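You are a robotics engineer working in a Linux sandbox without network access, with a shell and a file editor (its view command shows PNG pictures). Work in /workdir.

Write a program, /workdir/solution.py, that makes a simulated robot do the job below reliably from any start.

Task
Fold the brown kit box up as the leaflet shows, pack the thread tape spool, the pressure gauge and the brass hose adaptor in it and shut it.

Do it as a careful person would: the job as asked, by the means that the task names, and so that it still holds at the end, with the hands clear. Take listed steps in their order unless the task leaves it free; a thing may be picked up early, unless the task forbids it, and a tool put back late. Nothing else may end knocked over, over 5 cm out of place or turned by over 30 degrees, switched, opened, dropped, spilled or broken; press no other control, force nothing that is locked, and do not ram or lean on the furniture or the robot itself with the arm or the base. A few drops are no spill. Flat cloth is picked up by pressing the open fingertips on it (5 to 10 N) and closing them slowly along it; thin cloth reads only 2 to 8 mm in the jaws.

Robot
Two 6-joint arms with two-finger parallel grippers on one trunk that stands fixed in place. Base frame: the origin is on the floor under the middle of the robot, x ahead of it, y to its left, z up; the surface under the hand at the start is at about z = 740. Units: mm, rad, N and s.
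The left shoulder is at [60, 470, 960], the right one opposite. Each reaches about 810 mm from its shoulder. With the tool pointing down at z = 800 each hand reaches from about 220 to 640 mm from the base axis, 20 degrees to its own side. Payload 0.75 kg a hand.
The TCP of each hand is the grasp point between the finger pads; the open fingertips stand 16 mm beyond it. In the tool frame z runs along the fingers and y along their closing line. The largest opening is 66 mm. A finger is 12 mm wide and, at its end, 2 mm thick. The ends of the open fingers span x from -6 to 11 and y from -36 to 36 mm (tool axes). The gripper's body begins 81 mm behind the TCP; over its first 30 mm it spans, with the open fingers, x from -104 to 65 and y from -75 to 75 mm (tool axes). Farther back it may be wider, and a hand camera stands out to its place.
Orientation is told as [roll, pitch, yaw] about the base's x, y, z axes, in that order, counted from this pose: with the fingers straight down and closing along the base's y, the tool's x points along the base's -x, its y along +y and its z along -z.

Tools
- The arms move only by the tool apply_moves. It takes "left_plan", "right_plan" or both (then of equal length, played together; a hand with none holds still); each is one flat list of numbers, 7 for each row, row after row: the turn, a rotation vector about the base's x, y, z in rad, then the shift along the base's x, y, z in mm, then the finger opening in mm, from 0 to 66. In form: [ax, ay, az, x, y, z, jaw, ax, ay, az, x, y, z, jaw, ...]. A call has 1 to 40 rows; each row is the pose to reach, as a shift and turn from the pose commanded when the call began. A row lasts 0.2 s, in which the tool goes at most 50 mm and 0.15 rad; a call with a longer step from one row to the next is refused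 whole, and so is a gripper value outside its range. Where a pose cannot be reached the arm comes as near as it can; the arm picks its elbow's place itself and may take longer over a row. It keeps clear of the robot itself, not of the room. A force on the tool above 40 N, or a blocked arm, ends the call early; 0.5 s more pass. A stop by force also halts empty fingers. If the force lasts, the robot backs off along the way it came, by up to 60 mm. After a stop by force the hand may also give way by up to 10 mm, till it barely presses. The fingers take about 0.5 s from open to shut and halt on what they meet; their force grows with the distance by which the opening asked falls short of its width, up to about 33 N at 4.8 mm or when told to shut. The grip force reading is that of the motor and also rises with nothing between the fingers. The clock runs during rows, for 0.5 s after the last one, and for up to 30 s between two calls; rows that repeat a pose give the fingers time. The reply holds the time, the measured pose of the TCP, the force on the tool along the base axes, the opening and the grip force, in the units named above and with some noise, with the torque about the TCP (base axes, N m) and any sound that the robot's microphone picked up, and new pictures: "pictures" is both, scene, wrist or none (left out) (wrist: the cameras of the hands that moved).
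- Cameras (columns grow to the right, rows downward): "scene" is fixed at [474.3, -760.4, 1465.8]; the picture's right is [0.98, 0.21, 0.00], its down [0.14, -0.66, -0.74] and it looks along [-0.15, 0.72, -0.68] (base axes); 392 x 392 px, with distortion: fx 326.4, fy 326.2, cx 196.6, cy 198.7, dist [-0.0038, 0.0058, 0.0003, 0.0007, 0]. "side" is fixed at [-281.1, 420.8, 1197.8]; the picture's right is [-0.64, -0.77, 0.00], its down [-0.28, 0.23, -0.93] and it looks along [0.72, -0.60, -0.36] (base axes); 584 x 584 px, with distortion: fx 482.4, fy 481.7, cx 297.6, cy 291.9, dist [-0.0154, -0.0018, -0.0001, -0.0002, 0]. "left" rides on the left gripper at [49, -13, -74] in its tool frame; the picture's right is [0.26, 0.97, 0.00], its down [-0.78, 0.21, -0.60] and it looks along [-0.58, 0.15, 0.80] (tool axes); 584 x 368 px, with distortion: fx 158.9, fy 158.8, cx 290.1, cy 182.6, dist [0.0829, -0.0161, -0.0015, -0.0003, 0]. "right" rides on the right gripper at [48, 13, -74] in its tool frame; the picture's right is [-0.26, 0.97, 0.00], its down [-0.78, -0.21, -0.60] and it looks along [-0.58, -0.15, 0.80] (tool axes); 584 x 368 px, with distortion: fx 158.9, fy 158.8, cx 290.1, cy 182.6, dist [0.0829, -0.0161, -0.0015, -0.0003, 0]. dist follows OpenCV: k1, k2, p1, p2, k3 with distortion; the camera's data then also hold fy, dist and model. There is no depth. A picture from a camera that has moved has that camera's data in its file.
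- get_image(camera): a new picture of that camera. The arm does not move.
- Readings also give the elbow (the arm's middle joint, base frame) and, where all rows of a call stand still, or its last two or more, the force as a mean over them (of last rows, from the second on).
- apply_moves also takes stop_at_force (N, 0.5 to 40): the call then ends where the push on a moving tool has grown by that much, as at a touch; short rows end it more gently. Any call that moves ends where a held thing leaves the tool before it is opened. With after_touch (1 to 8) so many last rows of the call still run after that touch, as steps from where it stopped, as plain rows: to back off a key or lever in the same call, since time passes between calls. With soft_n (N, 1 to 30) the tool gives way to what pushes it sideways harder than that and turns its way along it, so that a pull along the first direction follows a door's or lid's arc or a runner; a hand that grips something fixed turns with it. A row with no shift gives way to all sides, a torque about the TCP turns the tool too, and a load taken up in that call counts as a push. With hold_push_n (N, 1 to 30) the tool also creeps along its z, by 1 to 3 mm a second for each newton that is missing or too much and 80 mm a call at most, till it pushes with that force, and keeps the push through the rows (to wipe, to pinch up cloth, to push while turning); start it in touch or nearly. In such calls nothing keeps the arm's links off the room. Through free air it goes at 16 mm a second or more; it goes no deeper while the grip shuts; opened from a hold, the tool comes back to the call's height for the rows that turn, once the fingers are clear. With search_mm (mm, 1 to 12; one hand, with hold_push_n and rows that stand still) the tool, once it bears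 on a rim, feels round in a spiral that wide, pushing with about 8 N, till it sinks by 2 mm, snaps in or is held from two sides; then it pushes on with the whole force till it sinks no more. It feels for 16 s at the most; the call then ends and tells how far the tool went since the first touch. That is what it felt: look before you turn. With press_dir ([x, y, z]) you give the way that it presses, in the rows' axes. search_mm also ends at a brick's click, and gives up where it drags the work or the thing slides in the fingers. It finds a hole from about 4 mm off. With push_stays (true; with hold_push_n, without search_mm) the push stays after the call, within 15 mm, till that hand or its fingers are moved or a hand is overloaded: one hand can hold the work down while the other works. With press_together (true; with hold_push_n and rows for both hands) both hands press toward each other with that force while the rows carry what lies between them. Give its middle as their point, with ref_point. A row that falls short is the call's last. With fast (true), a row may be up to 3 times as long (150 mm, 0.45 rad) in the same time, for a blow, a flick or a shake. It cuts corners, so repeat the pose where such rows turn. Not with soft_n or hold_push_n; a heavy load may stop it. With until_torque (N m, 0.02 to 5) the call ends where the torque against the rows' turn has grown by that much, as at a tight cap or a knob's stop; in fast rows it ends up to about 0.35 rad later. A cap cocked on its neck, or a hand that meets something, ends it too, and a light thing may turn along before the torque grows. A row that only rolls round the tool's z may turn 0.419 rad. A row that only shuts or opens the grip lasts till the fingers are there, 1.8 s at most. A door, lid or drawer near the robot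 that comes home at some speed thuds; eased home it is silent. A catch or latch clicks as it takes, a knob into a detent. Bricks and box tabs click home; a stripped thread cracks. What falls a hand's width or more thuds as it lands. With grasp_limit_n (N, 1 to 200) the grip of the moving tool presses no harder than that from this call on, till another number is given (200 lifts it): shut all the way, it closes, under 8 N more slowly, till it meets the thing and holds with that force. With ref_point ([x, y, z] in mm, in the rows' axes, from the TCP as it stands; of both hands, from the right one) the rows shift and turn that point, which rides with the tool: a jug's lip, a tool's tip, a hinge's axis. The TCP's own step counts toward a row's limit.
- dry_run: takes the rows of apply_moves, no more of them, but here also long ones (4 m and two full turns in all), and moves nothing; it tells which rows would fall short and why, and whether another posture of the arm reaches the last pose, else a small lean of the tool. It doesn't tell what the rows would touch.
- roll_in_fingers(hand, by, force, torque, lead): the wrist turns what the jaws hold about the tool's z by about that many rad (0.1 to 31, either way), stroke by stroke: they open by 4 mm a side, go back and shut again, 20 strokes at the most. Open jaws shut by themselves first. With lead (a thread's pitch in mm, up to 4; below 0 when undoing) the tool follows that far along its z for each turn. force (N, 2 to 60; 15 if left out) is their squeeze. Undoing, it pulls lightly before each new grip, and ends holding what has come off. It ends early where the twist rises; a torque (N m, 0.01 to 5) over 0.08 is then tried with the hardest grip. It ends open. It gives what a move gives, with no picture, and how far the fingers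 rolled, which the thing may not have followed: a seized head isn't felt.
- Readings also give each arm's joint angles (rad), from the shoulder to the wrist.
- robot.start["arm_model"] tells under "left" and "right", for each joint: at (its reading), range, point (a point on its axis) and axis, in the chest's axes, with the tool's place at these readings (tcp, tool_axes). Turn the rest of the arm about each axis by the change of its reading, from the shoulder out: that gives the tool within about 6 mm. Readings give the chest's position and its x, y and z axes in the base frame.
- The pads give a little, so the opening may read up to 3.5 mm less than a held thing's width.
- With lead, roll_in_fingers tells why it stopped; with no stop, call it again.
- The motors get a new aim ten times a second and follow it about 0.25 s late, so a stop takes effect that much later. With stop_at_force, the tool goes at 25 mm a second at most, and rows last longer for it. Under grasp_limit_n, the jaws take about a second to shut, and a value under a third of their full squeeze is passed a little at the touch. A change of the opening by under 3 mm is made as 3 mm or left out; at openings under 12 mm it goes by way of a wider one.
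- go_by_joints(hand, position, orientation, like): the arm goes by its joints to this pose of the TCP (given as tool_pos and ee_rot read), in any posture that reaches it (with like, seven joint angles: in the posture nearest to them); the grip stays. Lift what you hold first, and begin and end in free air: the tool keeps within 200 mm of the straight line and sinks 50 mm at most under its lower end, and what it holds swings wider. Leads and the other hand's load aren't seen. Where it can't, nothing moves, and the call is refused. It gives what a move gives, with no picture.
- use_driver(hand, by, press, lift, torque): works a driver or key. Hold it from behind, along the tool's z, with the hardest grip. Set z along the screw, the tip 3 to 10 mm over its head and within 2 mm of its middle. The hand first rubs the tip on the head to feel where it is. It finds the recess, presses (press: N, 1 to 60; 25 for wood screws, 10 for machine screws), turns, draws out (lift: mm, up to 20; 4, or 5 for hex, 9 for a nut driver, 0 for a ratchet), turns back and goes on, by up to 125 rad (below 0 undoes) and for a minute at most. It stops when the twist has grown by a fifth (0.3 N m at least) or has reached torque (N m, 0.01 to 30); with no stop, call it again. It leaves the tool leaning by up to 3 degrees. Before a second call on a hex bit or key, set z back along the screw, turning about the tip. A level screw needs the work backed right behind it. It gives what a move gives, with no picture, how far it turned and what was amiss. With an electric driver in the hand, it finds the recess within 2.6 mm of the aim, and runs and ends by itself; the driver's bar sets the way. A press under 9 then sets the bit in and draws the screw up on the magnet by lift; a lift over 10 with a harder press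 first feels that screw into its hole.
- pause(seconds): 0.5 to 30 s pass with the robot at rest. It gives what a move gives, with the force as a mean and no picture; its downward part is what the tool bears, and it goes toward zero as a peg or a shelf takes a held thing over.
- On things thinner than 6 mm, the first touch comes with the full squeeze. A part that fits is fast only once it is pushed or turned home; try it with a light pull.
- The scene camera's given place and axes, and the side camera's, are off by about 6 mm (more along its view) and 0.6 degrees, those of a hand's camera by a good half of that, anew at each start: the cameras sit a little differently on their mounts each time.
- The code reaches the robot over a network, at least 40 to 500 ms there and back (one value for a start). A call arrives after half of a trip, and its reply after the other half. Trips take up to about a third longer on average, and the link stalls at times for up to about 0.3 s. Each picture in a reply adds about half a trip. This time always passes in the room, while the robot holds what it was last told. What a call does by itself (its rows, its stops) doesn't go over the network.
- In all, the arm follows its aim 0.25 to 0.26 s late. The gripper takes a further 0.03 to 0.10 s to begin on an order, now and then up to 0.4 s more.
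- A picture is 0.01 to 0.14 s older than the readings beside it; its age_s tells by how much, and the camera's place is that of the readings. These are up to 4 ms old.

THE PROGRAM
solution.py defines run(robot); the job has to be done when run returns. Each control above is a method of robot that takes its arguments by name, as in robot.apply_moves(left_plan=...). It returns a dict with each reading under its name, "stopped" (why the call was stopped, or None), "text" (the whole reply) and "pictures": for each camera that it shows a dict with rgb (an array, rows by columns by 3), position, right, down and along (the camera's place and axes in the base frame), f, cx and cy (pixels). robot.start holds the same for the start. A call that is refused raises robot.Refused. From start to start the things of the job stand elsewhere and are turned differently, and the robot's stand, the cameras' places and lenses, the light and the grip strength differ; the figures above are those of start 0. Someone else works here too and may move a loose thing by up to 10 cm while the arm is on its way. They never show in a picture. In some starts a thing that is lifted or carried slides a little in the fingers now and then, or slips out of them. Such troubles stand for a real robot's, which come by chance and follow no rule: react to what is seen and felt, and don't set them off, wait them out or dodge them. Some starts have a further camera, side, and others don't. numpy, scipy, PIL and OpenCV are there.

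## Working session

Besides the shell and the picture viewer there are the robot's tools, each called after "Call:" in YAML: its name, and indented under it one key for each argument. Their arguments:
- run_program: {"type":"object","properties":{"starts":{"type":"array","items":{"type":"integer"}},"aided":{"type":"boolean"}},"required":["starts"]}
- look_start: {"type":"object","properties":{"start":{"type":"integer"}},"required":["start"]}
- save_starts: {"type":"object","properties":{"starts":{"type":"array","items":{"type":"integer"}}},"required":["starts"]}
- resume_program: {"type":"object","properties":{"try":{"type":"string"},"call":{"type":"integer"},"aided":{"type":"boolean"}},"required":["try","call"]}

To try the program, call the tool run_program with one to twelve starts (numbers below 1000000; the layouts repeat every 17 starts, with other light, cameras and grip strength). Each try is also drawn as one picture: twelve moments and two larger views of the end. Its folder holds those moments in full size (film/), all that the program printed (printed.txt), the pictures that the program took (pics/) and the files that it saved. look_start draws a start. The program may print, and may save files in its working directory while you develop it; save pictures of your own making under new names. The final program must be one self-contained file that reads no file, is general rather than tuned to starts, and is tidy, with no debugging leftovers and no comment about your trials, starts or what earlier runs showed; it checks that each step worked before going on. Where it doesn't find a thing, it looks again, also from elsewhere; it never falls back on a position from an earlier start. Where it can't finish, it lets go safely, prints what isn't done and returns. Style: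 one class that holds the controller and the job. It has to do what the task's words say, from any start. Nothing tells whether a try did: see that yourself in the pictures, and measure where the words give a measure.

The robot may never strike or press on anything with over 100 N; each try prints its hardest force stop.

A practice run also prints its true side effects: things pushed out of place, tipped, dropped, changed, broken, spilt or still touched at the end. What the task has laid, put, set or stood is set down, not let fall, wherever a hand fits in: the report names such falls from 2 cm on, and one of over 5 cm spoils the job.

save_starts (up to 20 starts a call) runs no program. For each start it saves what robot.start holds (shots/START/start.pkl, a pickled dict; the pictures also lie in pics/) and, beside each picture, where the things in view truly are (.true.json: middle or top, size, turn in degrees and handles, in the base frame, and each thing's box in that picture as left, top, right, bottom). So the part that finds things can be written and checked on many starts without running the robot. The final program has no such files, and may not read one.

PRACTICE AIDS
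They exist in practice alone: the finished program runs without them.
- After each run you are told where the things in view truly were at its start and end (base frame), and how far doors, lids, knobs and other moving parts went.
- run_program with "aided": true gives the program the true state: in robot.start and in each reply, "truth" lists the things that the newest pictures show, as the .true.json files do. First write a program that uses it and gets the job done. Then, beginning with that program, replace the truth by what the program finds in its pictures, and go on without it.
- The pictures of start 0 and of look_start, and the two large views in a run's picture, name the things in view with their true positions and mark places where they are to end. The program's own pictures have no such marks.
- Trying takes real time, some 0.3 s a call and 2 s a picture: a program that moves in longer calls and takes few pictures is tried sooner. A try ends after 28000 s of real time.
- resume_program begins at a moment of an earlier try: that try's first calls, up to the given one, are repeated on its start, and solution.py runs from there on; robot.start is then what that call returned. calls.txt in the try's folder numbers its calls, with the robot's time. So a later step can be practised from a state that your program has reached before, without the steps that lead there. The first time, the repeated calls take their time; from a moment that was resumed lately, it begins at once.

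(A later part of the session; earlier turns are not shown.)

```bash
cd /workdir; cat part_head.py part_motion.py
```

```text
"""Fold the kit box, pack the spool, the gauge and the adaptor in it and shut it.

Lengths are in mm, angles of the card in degrees, everything else in radians.
The box frame lies in the middle of the base: x along its long side, y toward the lid.
"""
from collections import namedtuple

import cv2
import numpy as np
from scipy.sparse.csgraph import shortest_path
from scipy.spatial import ConvexHull
from scipy.spatial.transform import Rotation

HANDS = ('left', 'right')
OTHER = {'left': 'right', 'right': 'left'}
X, Y, Z = np.eye(3)
TABLE = 740.0
PLATE = (200.0, 876.0)                       # the robot's own plate reaches to this x and z
PUSH_JAW = 30.0                              # the opening when one pad pushes a panel
HALF = 1.4                                   # half the thickness of the card

# The arms: links, limits, joint friction (as lag) and joint stiffness (N mm / rad).
UPPER, FORE, HAND = np.array([59.5, 0, 300.0]), 300.0, 199.7
Q_LOW = np.array([-3.05, -1.81, 0.04, -3.05, 0.15, -3.05])
Q_HIGH = np.array([3.05, 1.22, 3.10, 3.05, 2.19, 3.05])
PLAY = np.array([3.9, 11.8, 8.0, 2.7, 2.6, 5.5]) / 1000
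STIFF = np.array([75, 265, 200, 55, 200, 15]) * 1000.0
DOWN = np.diag([-1.0, 1.0, -1.0])            # the tool pointing straight down
TIP = np.array([4.3, 0, 15.7])               # from the TCP to the middle of the fingertips

# The gripper as balls (x, y, z, radius) about TIP; those of a finger move with the jaw.
FINGER_BALLS = np.array([[0, 1, -5, 6], [-1, 4, -16, 9], [-2, 8, -32, 14], [-3, 13, -52, 20], [-4, 17, -76, 25]])
BODY_BALLS = np.array([[-4, -56, -110, 26], [-4, -20, -110, 28], [-4, 20, -110, 28], [-4, 56, -110, 26],
                       [44, -10, -94, 21], [44, 10, -94, 21], [-85, 0, -135, 38], [-45, 0, -140, 32],
                       [-4, 0, -150, 36], [-4, 0, -185, 38], [-4, 0, -218, 46]])
# Corners of one finger about TIP, y from its pad: at its end and 30 mm up.
FINGER_END = np.array([[4.9, 0, 0.4], [4.9, 2, 0.4], [-4.9, 2, -0.4], [-4.9, 0, -0.4]])
FINGER_UP = np.array([[10.7, 0, -30], [10.7, 14.5, -30], [-15.6, 14.5, -30], [-15.6, 0, -30]])


def mirrored(half):
    return half + [(-x, y) for x, y in half[::-1]]


# The blank: name -> parent, a point of the crease, the way the panel lies from it, outline.
PANELS = {
    'base': (None, (0, 0), (0, 1), mirrored([(81.5, -66.6), (81.5, 66.6)])),
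    'front': ('base', (0, -66.6), (0, -1), mirrored([(81.5, -117.5), (81.5, -66.6)])),
    'top': ('front', (0, -117.5), (0, -1), mirrored([(79.5, -124.4), (79.5, -117.5)])),
    'inner': ('top', (0, -124.4), (0, -1), mirrored([(77, -171.9), (79.3, -124.4)])),
    'back': ('base', (0, 66.6), (0, 1), mirrored([(80.3, 66.6), (80.3, 117.7)])),
    'lid': ('back', (0, 117.7), (0, 1), mirrored([(77.5, 117.7), (77.5, 240.6)])),
    'flap': ('lid', (0, 240.6), (0, 1), mirrored([(72.3, 240.6), (60.5, 282.6)])),
}
for end, sign in (('+', 1), ('-', -1)):
    for name, parent, crease, way, corners in (
            ('side', 'base', (81.5, 0), (1, 0), [(81.5, -63.3), (132.9, -63.3), (132.9, 63.3), (81.5, 63.3)]),
            ('front ear', 'side' + end, (0, -63.3), (0, -1),
             [(83.1, -121.4), (121, -121.4), (130.9, -101.4), (130.9, -63.3), (83.1, -63.3)]),
            ('back ear', 'side' + end, (0, 63.3), (0, 1),
             [(83.1, 63.3), (130.9, 63.3), (130.9, 101.4), (121, 121.4), (83.1, 121.4)]),
            ('wing', 'lid', (77.3, 0), (1, 0),
             [(77.3, 122.5), (94.7, 130.8), (109.8, 150.7), (120.1, 171.2), (120.1, 216.8), (77.3, 233.5)])):
        PANELS[name + end] = (parent, (sign * crease[0], crease[1]), (sign * way[0], way[1]),
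                              [(sign * x, y) for x, y in corners][::sign])
NAMES = list(PANELS)
HINGES = NAMES[1:]

# The panels that are raised by their edge and pressed over: where they are lifted and where pushed on,
# the spots (x, y, dislike) at which the other hand may hold the card down, the angle to press them to,
# the crease's force at the edge, the extra force at the end and the seconds that it is kept up,
# and the angle that they spring back to and the least that will do.
Overfold = namedtuple('Overfold', 'edge further spots most crease pry dwell rest least')
OVERFOLDS = {'flap': Overfold((0, 282.6), (0, 282.6), [(x, y, ((y - 195) / 30) ** 2 + (x / 15) ** 2)
                                                       for x in (-20, 0, 20) for y in (150, 170, 190)], 108, 4.8, 0, 0, 57, 45)}
for end, sign in (('+', 1), ('-', -1)):
    OVERFOLDS['side' + end] = Overfold((sign * 132.9, 25), (sign * 132.9, -20), [
        (-sign * x, y, ((y - 30) / 45) ** 2) for x in (20, 40, 58) for y in (15, 40, 55, 80)], 150, 3.8, 11.5, 9, 90, 84)
    OVERFOLDS['wing' + end] = Overfold((sign * 120.1, 190), (sign * 120.1, 200), [
        (-sign * x, y, ((y - 180) / 40) ** 2 + (x / 60) ** 2) for x in (10, 25, 40) for y in (140, 160, 180, 205, 225)], 158, 3.6, 0, 9, 97, 89)
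EAR_SPOTS = [(x, y, .3 * (abs(y) > 60)) for x in (-40, 0, 40) for y in (-150, -95, -30, 30, 95, 150, 200)]
FRONT_SPOTS = [(x, y, (x / 40) ** 2 + ((y - 10) / 20) ** 2) for x in (-25, 0, 25) for y in (10, 22, 34)]

MAT = np.array([85.0, 125.0, 100.0])         # the colour of the table's mat, to which pictures are balanced
# The leaflet's board: half its width, its height, and how far it leans back from its foot.
LEAFLET = (210.0, 265.0, 135.0)
# The parts: radius, height, width in the jaws, their colour from above and the radii at which it shows.
PARTS = {
    'adaptor': (20.0, 22.0, 36.0, 'brass', (14,)),
    'spool': (27.0, 18.0, 54.0, 'red', (23.5,)),
    'gauge': (21.5, 21.0, 43.0, 'white', (6, 14)),
}
# Where they go in the box (x, y, the stem's yaw), and along which yaw the jaws close there.
BERTHS = {'adaptor': ((9, -25, 0), 0), 'spool': ((-39, 3, 0), np.pi / 2), 'gauge': ((43, 10, np.pi), np.pi / 2)}
STEM = 37.0                                  # how far the gauge's stem reaches from the middle of its dial

# What is estimated from the pictures: the errors of arms and cameras, and the box.
SLOT, SPREAD = {}, []
for key, spread in (
        *[(hand, [.02, .015, .02, .05, .04, .045] + [2] * 3 + [1.5] * 3 + [.005] * 3) for hand in HANDS],
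        *[(hand + ' here', [1.1] * 3 + [.005] * 3) for hand in HANDS],
        *[(camera, [6] * 3 + [.011] * 3) for camera in ('scene', 'side')],
        ('box', [20, 20, .1]), ('folds', [.01] * len(HINGES))):
    SLOT[key] = slice(len(SPREAD), len(SPREAD) + len(spread))
    SPREAD += spread
SPREAD = np.array(SPREAD, float)


def turn(vector):
    return Rotation.from_rotvec(vector).as_matrix()


def turn_of(matrix):
    return Rotation.from_matrix(matrix).as_rotvec()


def about(axis, angle):
    """Rotation matrices about the y (1) or z (2) axis, for any array of angles."""
    angle = np.asarray(angle, float)
    a, b = (axis + 1) % 3, (axis + 2) % 3
    out = np.zeros(angle.shape + (3, 3))
    out[..., axis, axis] = 1
    out[..., a, a] = out[..., b, b] = np.cos(angle)
    out[..., b, a] = np.sin(angle)
    out[..., a, b] = -np.sin(angle)
    return out


def unit(v):
    return v / (np.linalg.norm(v, axis=-1, keepdims=True) + 1e-12)


def apply(matrix, v):
    return (matrix @ np.asarray(v, float)[..., None])[..., 0]


def wrap(angle):
    return (angle + np.pi) % (2 * np.pi) - np.pi


def leaning(toward, tilt, roll=0):
    """The tool tilted so that it points down and toward an azimuth, rolled first (degrees)."""
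    a = np.radians(toward)
    return turn(np.radians(tilt) * np.array([np.sin(a), -np.cos(a), 0])) @ about(2, np.radians(roll)) @ DOWN


def project(view, points):
    """Pixels of points in a view; points behind the lens land far outside the picture."""
    p = (points - view['eye']) @ view['axes']
    depth = np.maximum(p[..., 2], 1e-3)
    x, y = p[..., 0] / depth, p[..., 1] / depth
    k1, k2, p1, p2, _ = view['dist']
    r2 = np.minimum(x * x + y * y, 6)
    gain = 1 + k1 * r2 + k2 * r2 * r2
    u = (x * gain + 2 * p1 * x * y + p2 * (r2 + 2 * x * x)) * view['f'] + view['cx']
    v = (y * gain + p1 * (r2 + 2 * y * y) + 2 * p2 * x * y) * view['fy'] + view['cy']
    return np.where(((p[..., 2] < 1) | (r2 > 5))[..., None], -1e3, np.stack([u, v], -1))


def sample(image, pixels):
    pixels = np.asarray(pixels, np.float32)
    return cv2.remap(image, pixels[..., 0], pixels[..., 1], cv2.INTER_LINEAR)


def colours(image):
    """Which pixels of a balanced picture show which stuff."""
    r, g, b = np.moveaxis(image, -1, 0)
    warm, yellow = (r - g) / (r + g + 8), (g - b) / (g + b + 8)
    return {'mat': (warm < -.08) & (yellow > .02) & (g > 28),
            'card': (warm > .02) & (yellow > .07) & (abs(yellow - warm - .02) < .1) & (r > 42),
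            'brass': (warm > -.02) & (yellow - warm > .13) & (r > 60),
            'red': (warm - yellow > .14) & (r > 80),
            'white': (b > 135) & (abs(warm) < .06) & (yellow < .06)}


def grid(*ticks):
    """All combinations of the values in some lists, one to a row."""
    return np.stack(np.meshgrid(*ticks, indexing='ij'), -1).reshape(-1, len(ticks)).astype(float)


def ring(radius, height, count=12):
    return about(2, np.arange(count) * 2 * np.pi / count) @ [radius, 0, height]


def placed(points, places):
    """Points of a thing as they lie in the room when it stands on the table at places (x, y, yaw)."""
    places = np.asarray(places, float)
    return points @ np.swapaxes(about(2, places[..., 2]), -1, -2) + (places * [1, 1, 0] + TABLE * Z)[..., None, :]


def best_place(score, middle, span, step, rounds=3):
    """Search a grid of places (x, y, yaw) for the highest score, then finer ones around it."""
    span, step = np.array(span, float), np.array(step, float)
    for _ in range(rounds):
        places = middle + grid(*[np.arange(-round(a / b), round(a / b) + 1) * b for a, b in zip(span, step)])
        scores = np.concatenate([score(some) for some in np.array_split(places, len(places) // 2000 + 1)])
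        middle, span, step = places[scores.argmax()], np.minimum(span, step * 4 / 3), step / 3
    return middle, scores.max()


def peak(values, index):
    """The offset from an index to the top of the parabola through its neighbours, row by row."""
    rows = np.arange(len(index))
    a, b, c = (values[rows, index + k] for k in (-1, 0, 1))
    return np.clip((a - c) / np.minimum(2 * (a - 2 * b + c), -1e-6), -1, 1)


# The ways to hold the tool that the planner picks from, in the box frame: (toward, tilt, roll).
STANCES = np.array([(toward, tilt, roll) for tilt in (0, 10, 20, 30, 40, 50)
                    for toward in (range(0, 360, 30) if tilt else [0]) for roll in range(0, 360, 30)], float)
STANCE_AXES = np.array([leaning(*stance) for stance in STANCES])

# The ways in which a hand might do a step: for each, the tool's axes and the fingertips at some
# poses, and how much it is disliked. Touching says that the fingers are meant to meet the card.
Track = namedtuple('Track', 'axes tips jaw dislike touching')


def track(axes, tips, jaw, dislike, touching=True):
    tips = np.broadcast_to(tips, (len(axes),) + np.shape(tips)[-2:])
    axes = np.broadcast_to(axes if axes.ndim == 4 else axes[:, None], tips.shape + (3,))
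    return Track(axes, tips, jaw, dislike + np.zeros(len(axes)), touching)


def carried(ways, start, goal):
    """A track as it goes along with a thing from one place (x, y, yaw) to another, or to many."""
    goal = np.asarray(goal)[..., None, None, :]
    swing = about(2, goal[..., 2] - start[2])
    return ways._replace(axes=swing @ ways.axes, tips=apply(swing, ways.tips - start * [1, 1, 0]) + goal * [1, 1, 0])


def balls_at(points, radius):
    points = np.reshape(points, (-1, 3))
    return np.c_[points, np.full(len(points), radius)]


class KitBoxJob:
    """The controller of both arms, what they see, and the job."""

    def __init__(self, robot):
        self.robot = robot
        self.reading = dict(robot.start)
        self.fixed = [c for c in ('scene', 'side') if c in robot.start['pictures']]
        chest = np.array(robot.start['chest position'])
        self.shoulder = {h: chest + robot.start['arm_model'][h]['point'][1] for h in HANDS}
        self.state, self.doubt = np.zeros(len(SPREAD)), np.diag(SPREAD ** 2)
        self.state[SLOT['box']] = 420, 100, 0
        self.mount, self.looked_from, self.balance = {}, {}, {}
        self.aim = {h: self.joints(h) for h in HANDS}
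        self.command = {h: (DOWN, self.read_pose(h)[1]) for h in HANDS}
        self.jaw = {h: float(np.clip(self.reading[h + '_opening'], 0, 66)) for h in HANDS}
        self.load = {h: np.zeros(3) for h in HANDS}
        self.drift = {h: np.zeros(6) for h in HANDS}
        self.lag = {h: np.r_[0, 0, -9, np.zeros(3), 0, -.005, -.004, 0, 0, 0, -.015, 0, PLAY] for h in HANDS}
        self.lag_doubt = {h: np.diag(np.r_[[3.0] * 3, [.002] * 3, [.008] * 6, .015, .015, PLAY * .25] ** 2)
                          for h in HANDS}
        self.obstacles, self.edges = np.zeros((0, 3)), np.array([[0, 0, -1e3]])
        self.parts, self.packed = {}, set()
        self.holder, self.heard = None, ''
        self.pressed, self.done = {}, []

    # ---- the arms -------------------------------------------------------------------------

    def arm_pose(self, hand, q):
        """Tool axes, TCP, elbow and wrist at joint angles q, as the robot reckons them."""
        waist = about(2, q[..., 0])
        elbow = self.shoulder[hand] + waist @ about(1, q[..., 1]) @ UPPER
        forearm = waist @ about(1, q[..., 1] + q[..., 2])
        wrist = elbow + forearm[..., 2] * FORE
        axes = forearm @ about(2, q[..., 3]) @ about(1, q[..., 4]) @ about(2, q[..., 5])
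        return axes, wrist + axes[..., 2] * HAND, elbow, wrist

    def arm_joints(self, hand, axes, tcp):
        """The inverse of arm_pose, elbow up; a pose too far away puts the elbow past its limit."""
        w = tcp - axes[..., 2] * HAND - self.shoulder[hand]
        far, upper, bend = np.linalg.norm(w, axis=-1), np.linalg.norm(UPPER), np.arctan2(UPPER[0], UPPER[2])
        q0 = np.arctan2(w[..., 1], w[..., 0])
        inner = np.arccos(np.clip((far ** 2 - upper ** 2 - FORE ** 2) / (2 * upper * FORE), -1, 1))
        q1 = (np.arctan2(np.hypot(w[..., 0], w[..., 1]), w[..., 2]) - bend
              - np.arctan2(FORE * np.sin(inner), upper + FORE * np.cos(inner)))
        q2 = inner + bend - np.maximum(far - upper - FORE + 1, 0)
        m = np.swapaxes(about(2, q0) @ about(1, q1 + q2), -1, -2) @ axes
        return np.stack([q0, q1, q2, np.arctan2(m[..., 1, 2], m[..., 0, 2]), np.arccos(np.clip(m[..., 2, 2], -1, 1)),
                         np.arctan2(m[..., 2, 1], -m[..., 2, 0])], -1)

    def jacobian(self, hand, q):
        axes, tcp, elbow, wrist = self.arm_pose(hand, q)
        waist = about(2, q[0])
        forearm = waist @ about(1, q[1] + q[2])
        spin = np.array([Z, waist[:, 1], waist[:, 1], forearm[:, 2], (forearm @ about(2, q[3]))[:, 1], axes[:, 2]])
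        points = np.array([self.shoulder[hand]] * 2 + [elbow] + [wrist] * 3)
        return np.vstack([np.cross(spin, tcp - points).T, spin.T])

    def read_pose(self, hand):
        axes = Rotation.from_euler('xyz', self.reading[hand + '_ee_rot']).as_matrix() @ DOWN
        return axes, np.array(self.reading[hand + '_tool_pos'], float)

    def joints(self, hand):
        return self.arm_joints(hand, *self.read_pose(hand))

    def pose(self, hand, q=None, state=None):
        """Where the hand truly is (tool axes, fingertips) when its joints read q."""
        state = self.state if state is None else state
        error, here = state[SLOT[hand]], state[SLOT[hand + ' here']]
        axes, tcp = self.arm_pose(hand, (self.joints(hand) if q is None else q) + error[:6])[:2]
        return axes @ turn(error[12:] + here[3:]), tcp + axes @ (TIP + error[9:12]) + error[6:9] + here[:3]

    def joints_for(self, hand, axes, tip):
        """The inverse of pose."""
        error, here = self.state[SLOT[hand]], self.state[SLOT[hand + ' here']]
        axes = axes @ turn(error[12:] + here[3:]).T
        return self.arm_joints(hand, axes, tip - axes @ (TIP + error[9:12]) - error[6:9] - here[:3]) - error[:6]

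    def lag_terms(self, hand, q, drift):
        """How the command has to lead the tool, per coefficient: offset, sag and friction."""
        J = self.jacobian(hand, q)
        _, _, elbow, wrist = self.arm_pose(hand, q)
        lever = [np.hypot(*(wrist - self.shoulder[hand])[:2]) / 500, np.hypot(*(wrist - elbow)[:2]) / 300]
        return np.hstack([np.eye(6), J, J[:, 1:3] * lever, J * drift]), J

    def rows_along(self, hand, stops, step=25.0):
        """Rows (joints, jaw, force) on straight lines through stops: (axes, tip, jaw, force), None to keep."""
        now = (*self.pose(hand, self.aim[hand]), self.jaw[hand], self.load[hand])
        rows = []
        for stop in stops:
            to = tuple(a if b is None else b for a, b in zip(now, (*stop, None, None, None, None)))
            swing = turn_of(to[0] @ now[0].T)
            count = max(1, np.linalg.norm(to[1] - now[1]) / step, np.linalg.norm(swing) / min(.11, step / 90),
                        np.linalg.norm(to[3] - now[3]) / 3)
            for t in np.linspace(0, 1, int(np.ceil(count)) + 1)[1:]:
                tip, jaw, force = (a + (b - a) * t for a, b in zip(now[1:], to[1:]))
                rows.append((self.joints_for(hand, turn(swing * t) @ now[0], tip), jaw, force))
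            now = to
        return rows

    def play(self, rows, rest=1, free=True, pictures=None, **options):
        """Run rows for one hand or both; free says that they end touching nothing."""
        count = max(len(r) for r in rows.values()) + rest
        plans = {}
        for hand, own in rows.items():
            last, drift, (axes, tcp), plans[hand] = self.aim[hand], self.drift[hand], self.command[hand], []
            for q, jaw, force in own + own[-1:] * (count - len(own)):
                if (q < Q_LOW).any() or (q > Q_HIGH).any():
                    raise RuntimeError(f'the {hand} arm cannot reach a pose')
                drift, last = np.clip(drift + (q - last) / .002, -1, 1), q
                terms, J = self.lag_terms(hand, q, drift)
                lead = terms @ self.lag[hand] + J @ (J[:3].T @ force / STIFF)
                want = self.arm_pose(hand, q)
                swing, shift = turn_of(turn(lead[3:]) @ want[0] @ axes.T), want[1] + lead[:3] - tcp
                axes = turn(swing * min(1, .148 / (np.linalg.norm(swing) + 1e-9))) @ axes
                tcp = tcp + shift * min(1, 49 / (np.linalg.norm(shift) + 1e-9))
                plans[hand].append((axes, tcp, jaw, q, drift, force))
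        for first in range(0, count, 40):
            call = dict(options, pictures=pictures) if pictures and first + 40 >= count else dict(options)
            for hand, plan in plans.items():
                axes0, tcp0 = self.command[hand]
                call[hand + '_plan'] = [float(v) for axes, tcp, jaw, *_ in plan[first:first + 40]
                                        for v in (*turn_of(axes @ axes0.T), *(tcp - tcp0), np.clip(jaw, 0, 66))]
            reply = self.take_in(self.robot.apply_moves(**call))
            for hand, plan in plans.items():
                axes, tcp, self.jaw[hand], self.aim[hand], self.drift[hand], self.load[hand] = plan[:first + 40][-1]
                self.command[hand] = (axes, tcp)
            if reply['stopped'] or 'out of reach' in reply['text']:
                for hand in plans:
                    self.lose_track(hand)
                raise RuntimeError(f"a move ended early ({reply['stopped'] or 'out of reach'})")
        for hand in plans:
            if free and hand != self.holder:
                self.learn_lag(hand)

    def take_in(self, reply):
        self.reading.update(reply)
        self.heard += ''.join(line for line in reply['text'].splitlines() if line.startswith('heard'))
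        return reply

    def lose_track(self, hand):
        """After a call that ended early the command is known only roughly."""
        self.aim[hand], self.command[hand] = self.joints(hand), self.read_pose(hand)
        self.drift[hand], self.load[hand] = np.zeros(6), np.zeros(3)
        self.lag[hand][:6] = 0
        self.lag_doubt[hand][:6, :6] += np.diag([8.0] * 3 + [.02] * 3) ** 2

    def learn_lag(self, hand):
        terms, J = self.lag_terms(hand, self.aim[hand], self.drift[hand])
        miss = J @ (self.aim[hand] - self.joints(hand))
        doubt = self.lag_doubt[hand]
        doubt[:6, :6] += np.diag([.4] * 3 + [.0005] * 3) ** 2
        expected = terms @ doubt @ terms.T + np.diag([.9] * 3 + [.004] * 3) ** 2
        surprise = miss @ np.linalg.solve(expected, miss)
        gain = doubt @ terms.T @ np.linalg.inv(expected * max(1, surprise / 25))
        self.lag[hand] += gain @ miss
        doubt -= gain @ terms @ doubt

    def move(self, hand, stops, step=25.0, **how):
        """Move one hand; a hand that holds the box down leans against the push."""
        rows = {hand: self.rows_along(hand, stops, step)}
        other = OTHER[hand]
        if other == self.holder and not how.get('free', True):
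            rows[other] = [(self.aim[other], self.jaw[other], np.r_[-.6 * force[:2], self.load[other][2]])
                           for _, _, force in rows[hand]]
        self.play(rows, **how)

    def wait(self, seconds):
        self.take_in(self.robot.pause(seconds=seconds))
```

```bash
cd /workdir; cat part_vision.py
```

```text
    # ---- the box as a model ---------------------------------------------------------------

    def box(self, state=None):
        """Axes and origin of the box frame."""
        x, y, yaw = (self.state if state is None else state)[SLOT['box']]
        return about(2, yaw), np.array([x, y, TABLE + HALF])

    def place(self):
        return self.state[SLOT['box']].copy()

    def folds(self, state=None):
        return dict(zip(HINGES, (self.state if state is None else state)[SLOT['folds']]))

    def expect(self, name, angle, spread):
        """Set what a crease is believed to stand at."""
        i = SLOT['folds'].start + HINGES.index(name)
        self.state[i] = angle
        self.doubt[i, :] = self.doubt[:, i] = 0
        self.doubt[i, i] = spread ** 2

    def loosen(self, shift, swing):
        """The box has been touched and may have slid."""
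        self.doubt[SLOT['box'], SLOT['box']] += np.diag([shift, shift, swing]) ** 2

    def frames(self, folds=None, state=None):
        """For each panel: how its flat coordinates map to the room, and its crease (point, axis)."""
        folds = {**self.folds(state), **(folds or {})}
        out = {'base': (*self.box(state), np.zeros(3), np.zeros(3))}
        for name in HINGES:
            parent, point, way, _ = PANELS[name]
            axes, origin = out[parent][:2]
            point, axis = np.array([*point, 0.0]), np.array([way[1], -way[0], 0.0])
            fold = turn(axis * np.radians(folds[name]))
            out[name] = (axes @ fold, origin + axes @ (point - fold @ point), origin + axes @ point, axes @ axis)
        return out

    @staticmethod
    def rim(frames, pitch=3.5):
        """Points along the panels' outlines, with outward and face normals and the panel's number."""
        points, outward, faces, owner = [], [], [], []
        for i, name in enumerate(NAMES):
            axes, origin = frames[name][:2]
            corners = np.array([(*c, 0) for c in PANELS[name][3]], float)
            for a, b in zip(corners, np.roll(corners, -1, 0)):
                length = np.linalg.norm(b - a)
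                count = max(1, int((length - 3) / pitch))
                along = 2 + (length - 4) * (np.arange(count) + .5) / count
                points.append((a + along[:, None] * (b - a) / length) @ axes.T + origin)
                outward.append(np.tile(axes @ np.cross(b - a, Z) / length, (count, 1)))
                faces.append(np.tile(axes[:, 2], (count, 1)))
                owner.append(np.full(count, i))
        return tuple(np.concatenate(v) for v in (points, outward, faces, owner))

    @staticmethod
    def hits(frames, eye, points):
        """Per panel, at what share of the way from the eye to each point the ray meets it."""
        out = np.full((len(NAMES), len(points)), np.inf)
        for i, name in enumerate(NAMES):
            axes, origin = frames[name][:2]
            start, ray = (eye - origin) @ axes, (points - eye) @ axes
            share = -start[2] / np.where(abs(ray[:, 2]) < 1e-9, 1e-9, ray[:, 2])
            spot = start[:2] + ray[:, :2] * share[:, None]
            corners = np.array(PANELS[name][3], float)
            normals = (np.roll(corners, -1, 0) - corners)[:, ::-1] * [1, -1]
            inside = (spot @ normals.T < (corners * normals).sum(1)).all(1) & (share > 0)
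            out[i, inside] = share[inside]
        return out

    # ---- seeing ---------------------------------------------------------------------------

    def shot(self, camera, reply=None):
        """A picture, with the joints that it was taken at."""
        reply = reply or self.robot.get_image(camera=camera)
        picture = dict(reply['pictures'][camera], camera=camera)
        red, green, blue = np.moveaxis(picture['rgb'].astype(np.float32), -1, 0)
        mat = (green > red * 1.2) & (green > blue) & (green > 50)
        if mat.mean() > (.3 if camera in self.balance else .01):
            self.balance[camera] = MAT / np.median(picture['rgb'][mat], 0)
        picture['image'] = (picture['rgb'] * self.balance.get(camera, 1.0)).astype(np.float32)
        u, _, v = np.linalg.svd(np.array([picture['right'], picture['down'], picture['along']]).T)
        picture['axes'], picture['eye'] = u @ v, np.array(picture['position'], float)
        picture['q'] = {h: self.joints(h) for h in HANDS}
        picture['jaws'] = {h: self.reading[h + '_opening'] for h in HANDS}
        return picture

    def view(self, shot, state=None):
        """The shot with its camera's place as now estimated."""
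        state, camera = self.state if state is None else state, shot['camera']
        if camera in HANDS:
            axes, tip = self.pose(camera, shot['q'][camera], state)
            return dict(shot, axes=axes @ self.mount[camera][0], eye=tip + axes @ self.mount[camera][1])
        error = state[SLOT[camera]]
        return dict(shot, axes=turn(error[3:]) @ shot['axes'], eye=shot['eye'] + error[:3])

    def calibrate_mounts(self):
        """Find where each hand camera sits from the outline of its own fingers."""
        shots = {h: [self.shot(h, self.robot.start)] for h in HANDS}
        for jaw in (40, 15):
            self.play({h: [(self.aim[h], jaw, self.load[h])] for h in HANDS}, rest=3, free=False, pictures='wrist')
            for hand in HANDS:
                shots[hand].append(self.shot(hand, self.reading))
        for hand in HANDS:
            axes, tcp = self.read_pose(hand)
            told = axes.T @ shots[hand][-1]['axes'], (shots[hand][-1]['eye'] - tcp) @ axes - TIP
            self.mount[hand] = self.fit_mount(shots[hand], *told)

    def fit_mount(self, shots, axes, eye):
        def moved(shot, x):
            return dict(shot, axes=turn(x[:3]) @ axes, eye=eye + x[3:])

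        def misses(x):
            return np.concatenate([((project(moved(s, x), p) - m) * n).sum(1) for s, p, m, n in found])

        x, steps = np.zeros(6), np.diag([1e-4] * 3 + [1e-2] * 3)
        prior = np.diag([.004] * 3 + [3.5] * 3) ** 2
        for reach in (22, 14, 8, 4, 2):
            found = [(s, *self.finger_edges(moved(s, x), reach)) for s in shots]
            for _ in range(4):
                miss = misses(x)
                J = np.array([(misses(x + step) - miss) / step.sum() for step in steps]).T
                sigma = max(.4, reach / 5)
                weight = 1 / (sigma ** 2 + miss ** 2) / 3
                x = x - np.linalg.solve(J.T @ (J * weight[:, None]) + np.linalg.inv(prior),
                                        J.T @ (weight * miss) + np.linalg.solve(prior, x))
        return turn(x[:3]) @ axes, eye + x[3:]

    @staticmethod
    def finger_edges(view, reach):
        a, b, a_up, b_up = np.array([[9.2, .5, 16.2], [-.6, .1, 15.2], [15, 14.5, -14], [-11.3, 3, -14]]) - TIP
        lines = [(p, q, t) for p, q, ts in ((a, b, np.linspace(.2, .8, 6)), (a, a_up, np.linspace(.08, 1, 14)),
                                            (b, b_up, np.linspace(.08, 1, 14))) for t in ts]
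        pad, flip = Y * view['jaws'][view['camera']] / 2, np.array([1, -1, 1])
        points, along, middle = (np.r_[v, v * flip] for v in (
            np.array([p + (q - p) * t + pad for p, q, t in lines]), np.array([unit(q - p) for p, q, _ in lines]),
            np.tile((a + b + a_up + b_up) / 4 + pad, (len(lines), 1))))
        pixels = project(view, points)
        normal = unit((project(view, points + along) - pixels)[:, ::-1] * [-1, 1])
        normal *= np.sign(((pixels - project(view, middle)) * normal).sum(1))[:, None]
        offsets = np.arange(-reach - 1.5, reach + 1.51, .5)
        grey = sample(view['rgb'].mean(2).astype(np.float32), pixels[:, None] + normal[:, None] * offsets[:, None])
        slope = (grey[:, 4:] - grey[:, :-4])[:, 1:-1]
        score = slope * (grey[:, :-6] < 65)
        best = np.clip(score.argmax(1), 1, score.shape[1] - 2)
        good = score[np.arange(len(best)), best] > 20
        found = pixels + normal * (offsets[3:-3][best] + peak(slope, best) / 2)[:, None]
        return points[good], found[good], normal[good]

    def outline(self, view, frames, pitch=3.5):
        """The model's edges that a view shows: points, the way out across them, their panel, and if no card lies behind."""
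        points, outward, faces, owner = self.rim(frames, pitch)
        sight = view['eye'] - points
        points = points + faces * (np.sign((sight * faces).sum(1)) * HALF * ((sight * outward).sum(1) < 0))[:, None]
        along = np.cross(outward, faces)
        across = unit(np.cross(along, sight))
        across *= np.sign((across * outward).sum(1))[:, None]
        beyond = np.min([self.hits(frames, view['eye'], points + across * d).min(0) for d in (2.5, 5)], 0)
        keep = (beyond - 1) * np.linalg.norm(sight, axis=1) > 8
        pixels = project(view, points)
        normal = unit((project(view, points + along) - pixels)[:, ::-1] * [-1, 1])
        normal *= np.sign(((project(view, points + across) - pixels) * normal).sum(1))[:, None]
        return tuple(v[keep] for v in (points, across, pixels, normal, owner, np.isinf(beyond)))

    def card_edges(self, view, frames, reach):
        """Model points on the box's silhouette and where the picture shows card meeting the mat near them."""
        points, _, pixels, normal, owner, free = self.outline(view, frames)
        offsets = np.arange(-reach - 3, reach + 3.01, .5)
        strip = sample(view['image'], pixels[:, None] + normal[:, None] * offsets[:, None])
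        stuff, signal = colours(strip), strip[..., 0] - .6 * strip[..., 1]
        slope = signal[:, 4:-8] - signal[:, 8:-4]
        score = slope * (stuff['card'][:, :-12] & stuff['mat'][:, 12:])
        best = np.clip(score.argmax(1), 1, score.shape[1] - 2)
        good = free & (score[np.arange(len(best)), best] > 10)
        found = pixels + normal * (offsets[6:-6][best] + peak(slope, best) / 2)[:, None]
        return points[good], found[good], normal[good], owner[good]

    def evidence(self, shots, folds=None, names=NAMES, width=3.0):
        """How many points along some panels' edges the shots bear out, and how many they contradict."""
        frames, votes = self.frames(folds), []
        for view in map(self.view, shots):
            _, _, pixels, normal, owner, free = self.outline(view, frames, 5)
            own = np.isin(owner, [NAMES.index(name) for name in names])
            for offset in (width * .6, width):
                sides = sample(view['image'], pixels[:, None] + normal[:, None] * [[-offset], [offset]])
                card, mat = (colours(sides)[k].T for k in ('card', 'mat'))
                contrast = abs(np.diff(np.log(sides.sum(2) + 20))[:, 0])
                votes.append(np.select([mat[0], ~card[0], mat[1], ~card[1], free],
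                                       [-1, 0, 1, 0, -1], np.clip(contrast * 6 - .5, -.5, 1)) * own / 2)
        votes = np.concatenate(votes)
        return votes[votes > 0].sum(), -votes[votes < 0].sum()

    def edge_equations(self, shot, state, frames, reach):
        """The misses of the model's edges in a shot (pixels) and how they change with the state."""
        view = self.view(shot, state)
        points, found, normal, owner = self.card_edges(view, frames, reach)
        pixels = project(view, points)
        pull = np.stack([((project(view, points + e * .01) - pixels) * normal).sum(1) * 100 for e in (X, Y, Z)], 1)
        J = np.zeros((len(points), len(state)))
        for key in (shot['camera'], shot['camera'] + ' here'):
            for i in range(len(state))[SLOT.get(key, slice(0))]:
                nudged = self.view(shot, state + np.eye(len(state))[i] * 1e-4)
                swing, shift = turn_of(nudged['axes'] @ view['axes'].T), nudged['eye'] - view['eye']
                J[:, i] = -(pull * (shift + np.cross(swing, points - view['eye']))).sum(1) * 1e4
        J[:, SLOT['box']] = np.c_[pull[:, :2], np.cross(points - frames['base'][1], pull)[:, 2]]
        for i, name in enumerate(NAMES):
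            own = owner == i
            while name != 'base':
                point, axis = frames[name][2:]
                J[own, SLOT['folds'].start + HINGES.index(name)] = np.radians(
                    np.cross(points[own] - point, pull[own]) @ axis)
                name = PANELS[name][0]
        return ((pixels - found) * normal).sum(1), J

    def fit(self, shots, reaches=(14, 8, 4, 2.5, 2)):
        """Update the whole estimate from shots of one moment; gives the number of edge points that agree."""
        for shot in shots:
            hand = shot['camera']
            if hand in HANDS:
                q, here = shot['q'][hand], SLOT[hand + ' here']
                keep = np.exp(-np.linalg.norm((q - self.looked_from.get(hand, q)) * [2, 2, 2, 1, 1, 1]) / 1.2)
                self.state[here] *= keep
                self.doubt[here, :] *= keep
                self.doubt[:, here] *= keep
                self.doubt[here, here] += np.diag(SPREAD[here] ** 2 * (1.02 - keep ** 2))
                self.looked_from[hand] = q
        prior, state = np.linalg.inv(self.doubt), self.state.copy()
        for reach in reaches:
            frames = self.frames(state=state)
            miss, J = (np.concatenate(v) for v in zip(*[
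                self.edge_equations(s, state, frames, reach if s['camera'] in HANDS else max(2, reach / 2.5))
                for s in shots]))
            change = np.zeros(len(state))
            for _ in range(5):
                weight = 1 / (max(.4, reach / 5) ** 2 + (miss + J @ change) ** 2) / 6
                total = J.T @ (J * weight[:, None]) + prior
                change = -np.linalg.solve(total, J.T @ (weight * miss) + prior @ (state - self.state))
            state += change
        agree = int((abs(miss + J @ change) < 1).sum())
        if agree >= 30:
            self.state, self.doubt = state, np.linalg.inv(total)
        return agree

    def measure(self, shots, name, angles, along=()):
        """Take a crease to stand at the angle that the edges of its panel, and of some along with it, bear out best.

        Gives False, and changes nothing, where the shots leave the angle open.
        """
        def score(angle):
            return np.subtract(*self.evidence(shots, {name: angle}, (name, *along)))

        scores = np.array([score(a) - abs(a - self.folds()[name]) / 30 for a in angles])
        best = angles[scores.argmax()]
        margin = scores.max() - scores[abs(angles - best) > 13].max(initial=0)
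        self.note('measure', name, best, scores.max(), margin, self.true_folds().get(name))
        if margin < 2.5:
            return False
        near = best + np.arange(-6, 6.1)
        weights = np.exp([score(a) - scores.max() for a in near])
        self.expect(name, near @ weights / weights.sum(), 2)
        self.fit(shots, (3, 2))
        return True

    @staticmethod
    def layer(view, plus, minus=None):
        """A picture that is 1 on one stuff, -1 on another and 0 elsewhere."""
        stuff = colours(view['image'])
        return cv2.blur(stuff[plus].astype(np.float32) - stuff.get(minus, 0), (2, 2) if view['camera'] in HANDS else (1, 1))

    def find_box(self, shots, middle, span, step):
        """Search for the box, folded as it is believed to be, by its silhouette; gives its place and how well that agrees."""
        axes, origin = self.box()
        shapes = []
        for view in map(self.view, shots):
            points, across, _, _, _, free = self.outline(view, self.frames(), 16)
            sight = points - view['eye']
            level = unit(across - sight * across[:, 2:] / sight[:, 2:])
            sides = [(points + level * d - origin)[free] @ axes + HALF * Z for d in (-step[0] / 2, step[0] / 2)]
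            shapes.append((view, self.layer(view, 'card', 'mat'), *sides))

        def score(places):
            return sum(sign * sample(layer, project(view, placed(points, places))).mean(1) / 2
                       for view, layer, *sides in shapes for sign, points in zip((1, -1), sides))

        return best_place(score, middle, span, step)

    def believe(self, place):
        """Take the box to be at about a place."""
        self.state[SLOT['box']] = place
        self.doubt[SLOT['box'], :] = self.doubt[:, SLOT['box']] = 0
        self.loosen(8, .05)

    def find_leaflet(self, shots):
        """Put the leaflet's board among the obstacles."""
        def board(across, up):
            spots = grid(across, up)
            return np.c_[spots[:, 0] * LEAFLET[0], spots[:, 1] * LEAFLET[2], spots[:, 1] * LEAFLET[1]]

        face = board(np.linspace(-.94, .94, 10), (.04, .3, .6, .9))
        around = np.r_[board((-1.1, 1.1), (.1, .3, .6, .9)), board(np.linspace(-.9, .9, 10), [0]) - 16 * Y]
        views = [(view, self.layer(view, 'white', 'mat')) for view in map(self.view, shots)]

        def score(places):
            return sum(sign * sample(layer, project(view, placed(points, places))).mean(1)
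                       for view, layer in views for sign, points in ((1, face), (-.7, around)))

        place, agreement = best_place(score, [600, 100, -1.2], (250, 400, 1.1), (20, 25, .1))
        if agreement > .4:
            self.obstacles = placed(board(np.linspace(-1, 1, 22), np.linspace(0, 1, 14)), place)

    def find_table(self, shots):
        """The table's edges, as the hull of the patch of mat and card that the box lies on."""
        xs, ys = np.arange(100, 850, 5.0), np.arange(-650, 750, 5.0)
        cells = grid(xs, ys, [TABLE]).reshape(len(xs), len(ys), 3)
        seen = np.any([sample(self.layer(view, 'mat'), project(view, cells)) > .6 for view in map(self.view, shots)], 0)
        seen = cv2.morphologyEx(seen.astype(np.uint8), cv2.MORPH_OPEN, np.ones((3, 3), np.uint8))
        rim = self.rim(self.frames())[0][:, :2]
        linked = cv2.dilate(seen, np.ones((5, 5), np.uint8))
        cv2.fillConvexPoly(linked, ((rim[ConvexHull(rim).vertices] - cells[0, 0, :2]) / 5)[:, ::-1].astype(np.int32), 1)
        labels = cv2.connectedComponents(linked)[1]
        own = labels == labels[tuple(((self.box()[1] - cells[0, 0])[:2] / 5).astype(int))]
        self.edges = ConvexHull(np.r_[cells[own & (seen > 0), :2], rim]).equations

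    def inside_table(self, points):
        """How far inside the table's edges some points lie."""
        return -(points[..., :2] @ self.edges[:, :2].T + self.edges[:, 2]).max(-1)

    def find_part(self, name, shots, middle, span, step):
        """The place (x, y, yaw) near a middle where the shots show a part best, and how well they do (about 0 to 1)."""
        radius, height, _, colour, rings = PARTS[name]
        tests = []
        for view in map(self.view, shots):
            ground = self.layer(view, 'mat') + self.layer(view, 'card')
            sight = unit(np.r_[middle[:2], TABLE] - view['eye'])
            side, around = unit(np.cross(sight, Z)), ring(1, 0, 16)[:, :2]
            way, flat = around @ [side, np.cross(side, sight)], around @ [side, np.cross(Z, side)]
            edge = flat * radius + Z * height * (flat @ sight > 0)[:, None]
            gap = max(1.5, 1.3 * np.linalg.norm(np.r_[middle[:2], TABLE] - view['eye']) / view['f'])
            tests += [(view, ground, edge + way * gap, .3), (view, ground, edge - way * gap, -.3)]
            tests += [(view, self.layer(view, colour), ring(r, height), .7 / len(rings)) for r in rings]
            if name == 'gauge':
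                tests += [(view, self.layer(view, 'red') + self.layer(view, 'white'), ring(radius + 3, height), -.6)]
            if name == 'adaptor':
                tests += [(view, self.layer(view, 'white'), ring(radius + 3, height), -1.5)]

        def score(places):
            return (sum(weight * sample(layer, project(view, placed(points, places))).mean(1) for view, layer, points, weight in tests)
                    - (self.inside_table(places) < 0) * 9)

        place, agreement = best_place(score, np.r_[middle[:2], 0], (*span, 0), (step, step, 1))
        if name == 'gauge':
            stem, yaws = grid((26, 30, 34), (-2, 2), [height / 2]), np.arange(72) * np.pi / 36
            brass = sum(sample(self.layer(view, 'brass'), project(view, placed(stem, grid(place[:1], place[1:2], yaws)))).sum(1)
                        for view in map(self.view, shots))
            place[2] = np.angle((brass ** 2) @ np.exp(1j * yaws)) if brass.max() > 2 else np.nan
        return place, agreement
```

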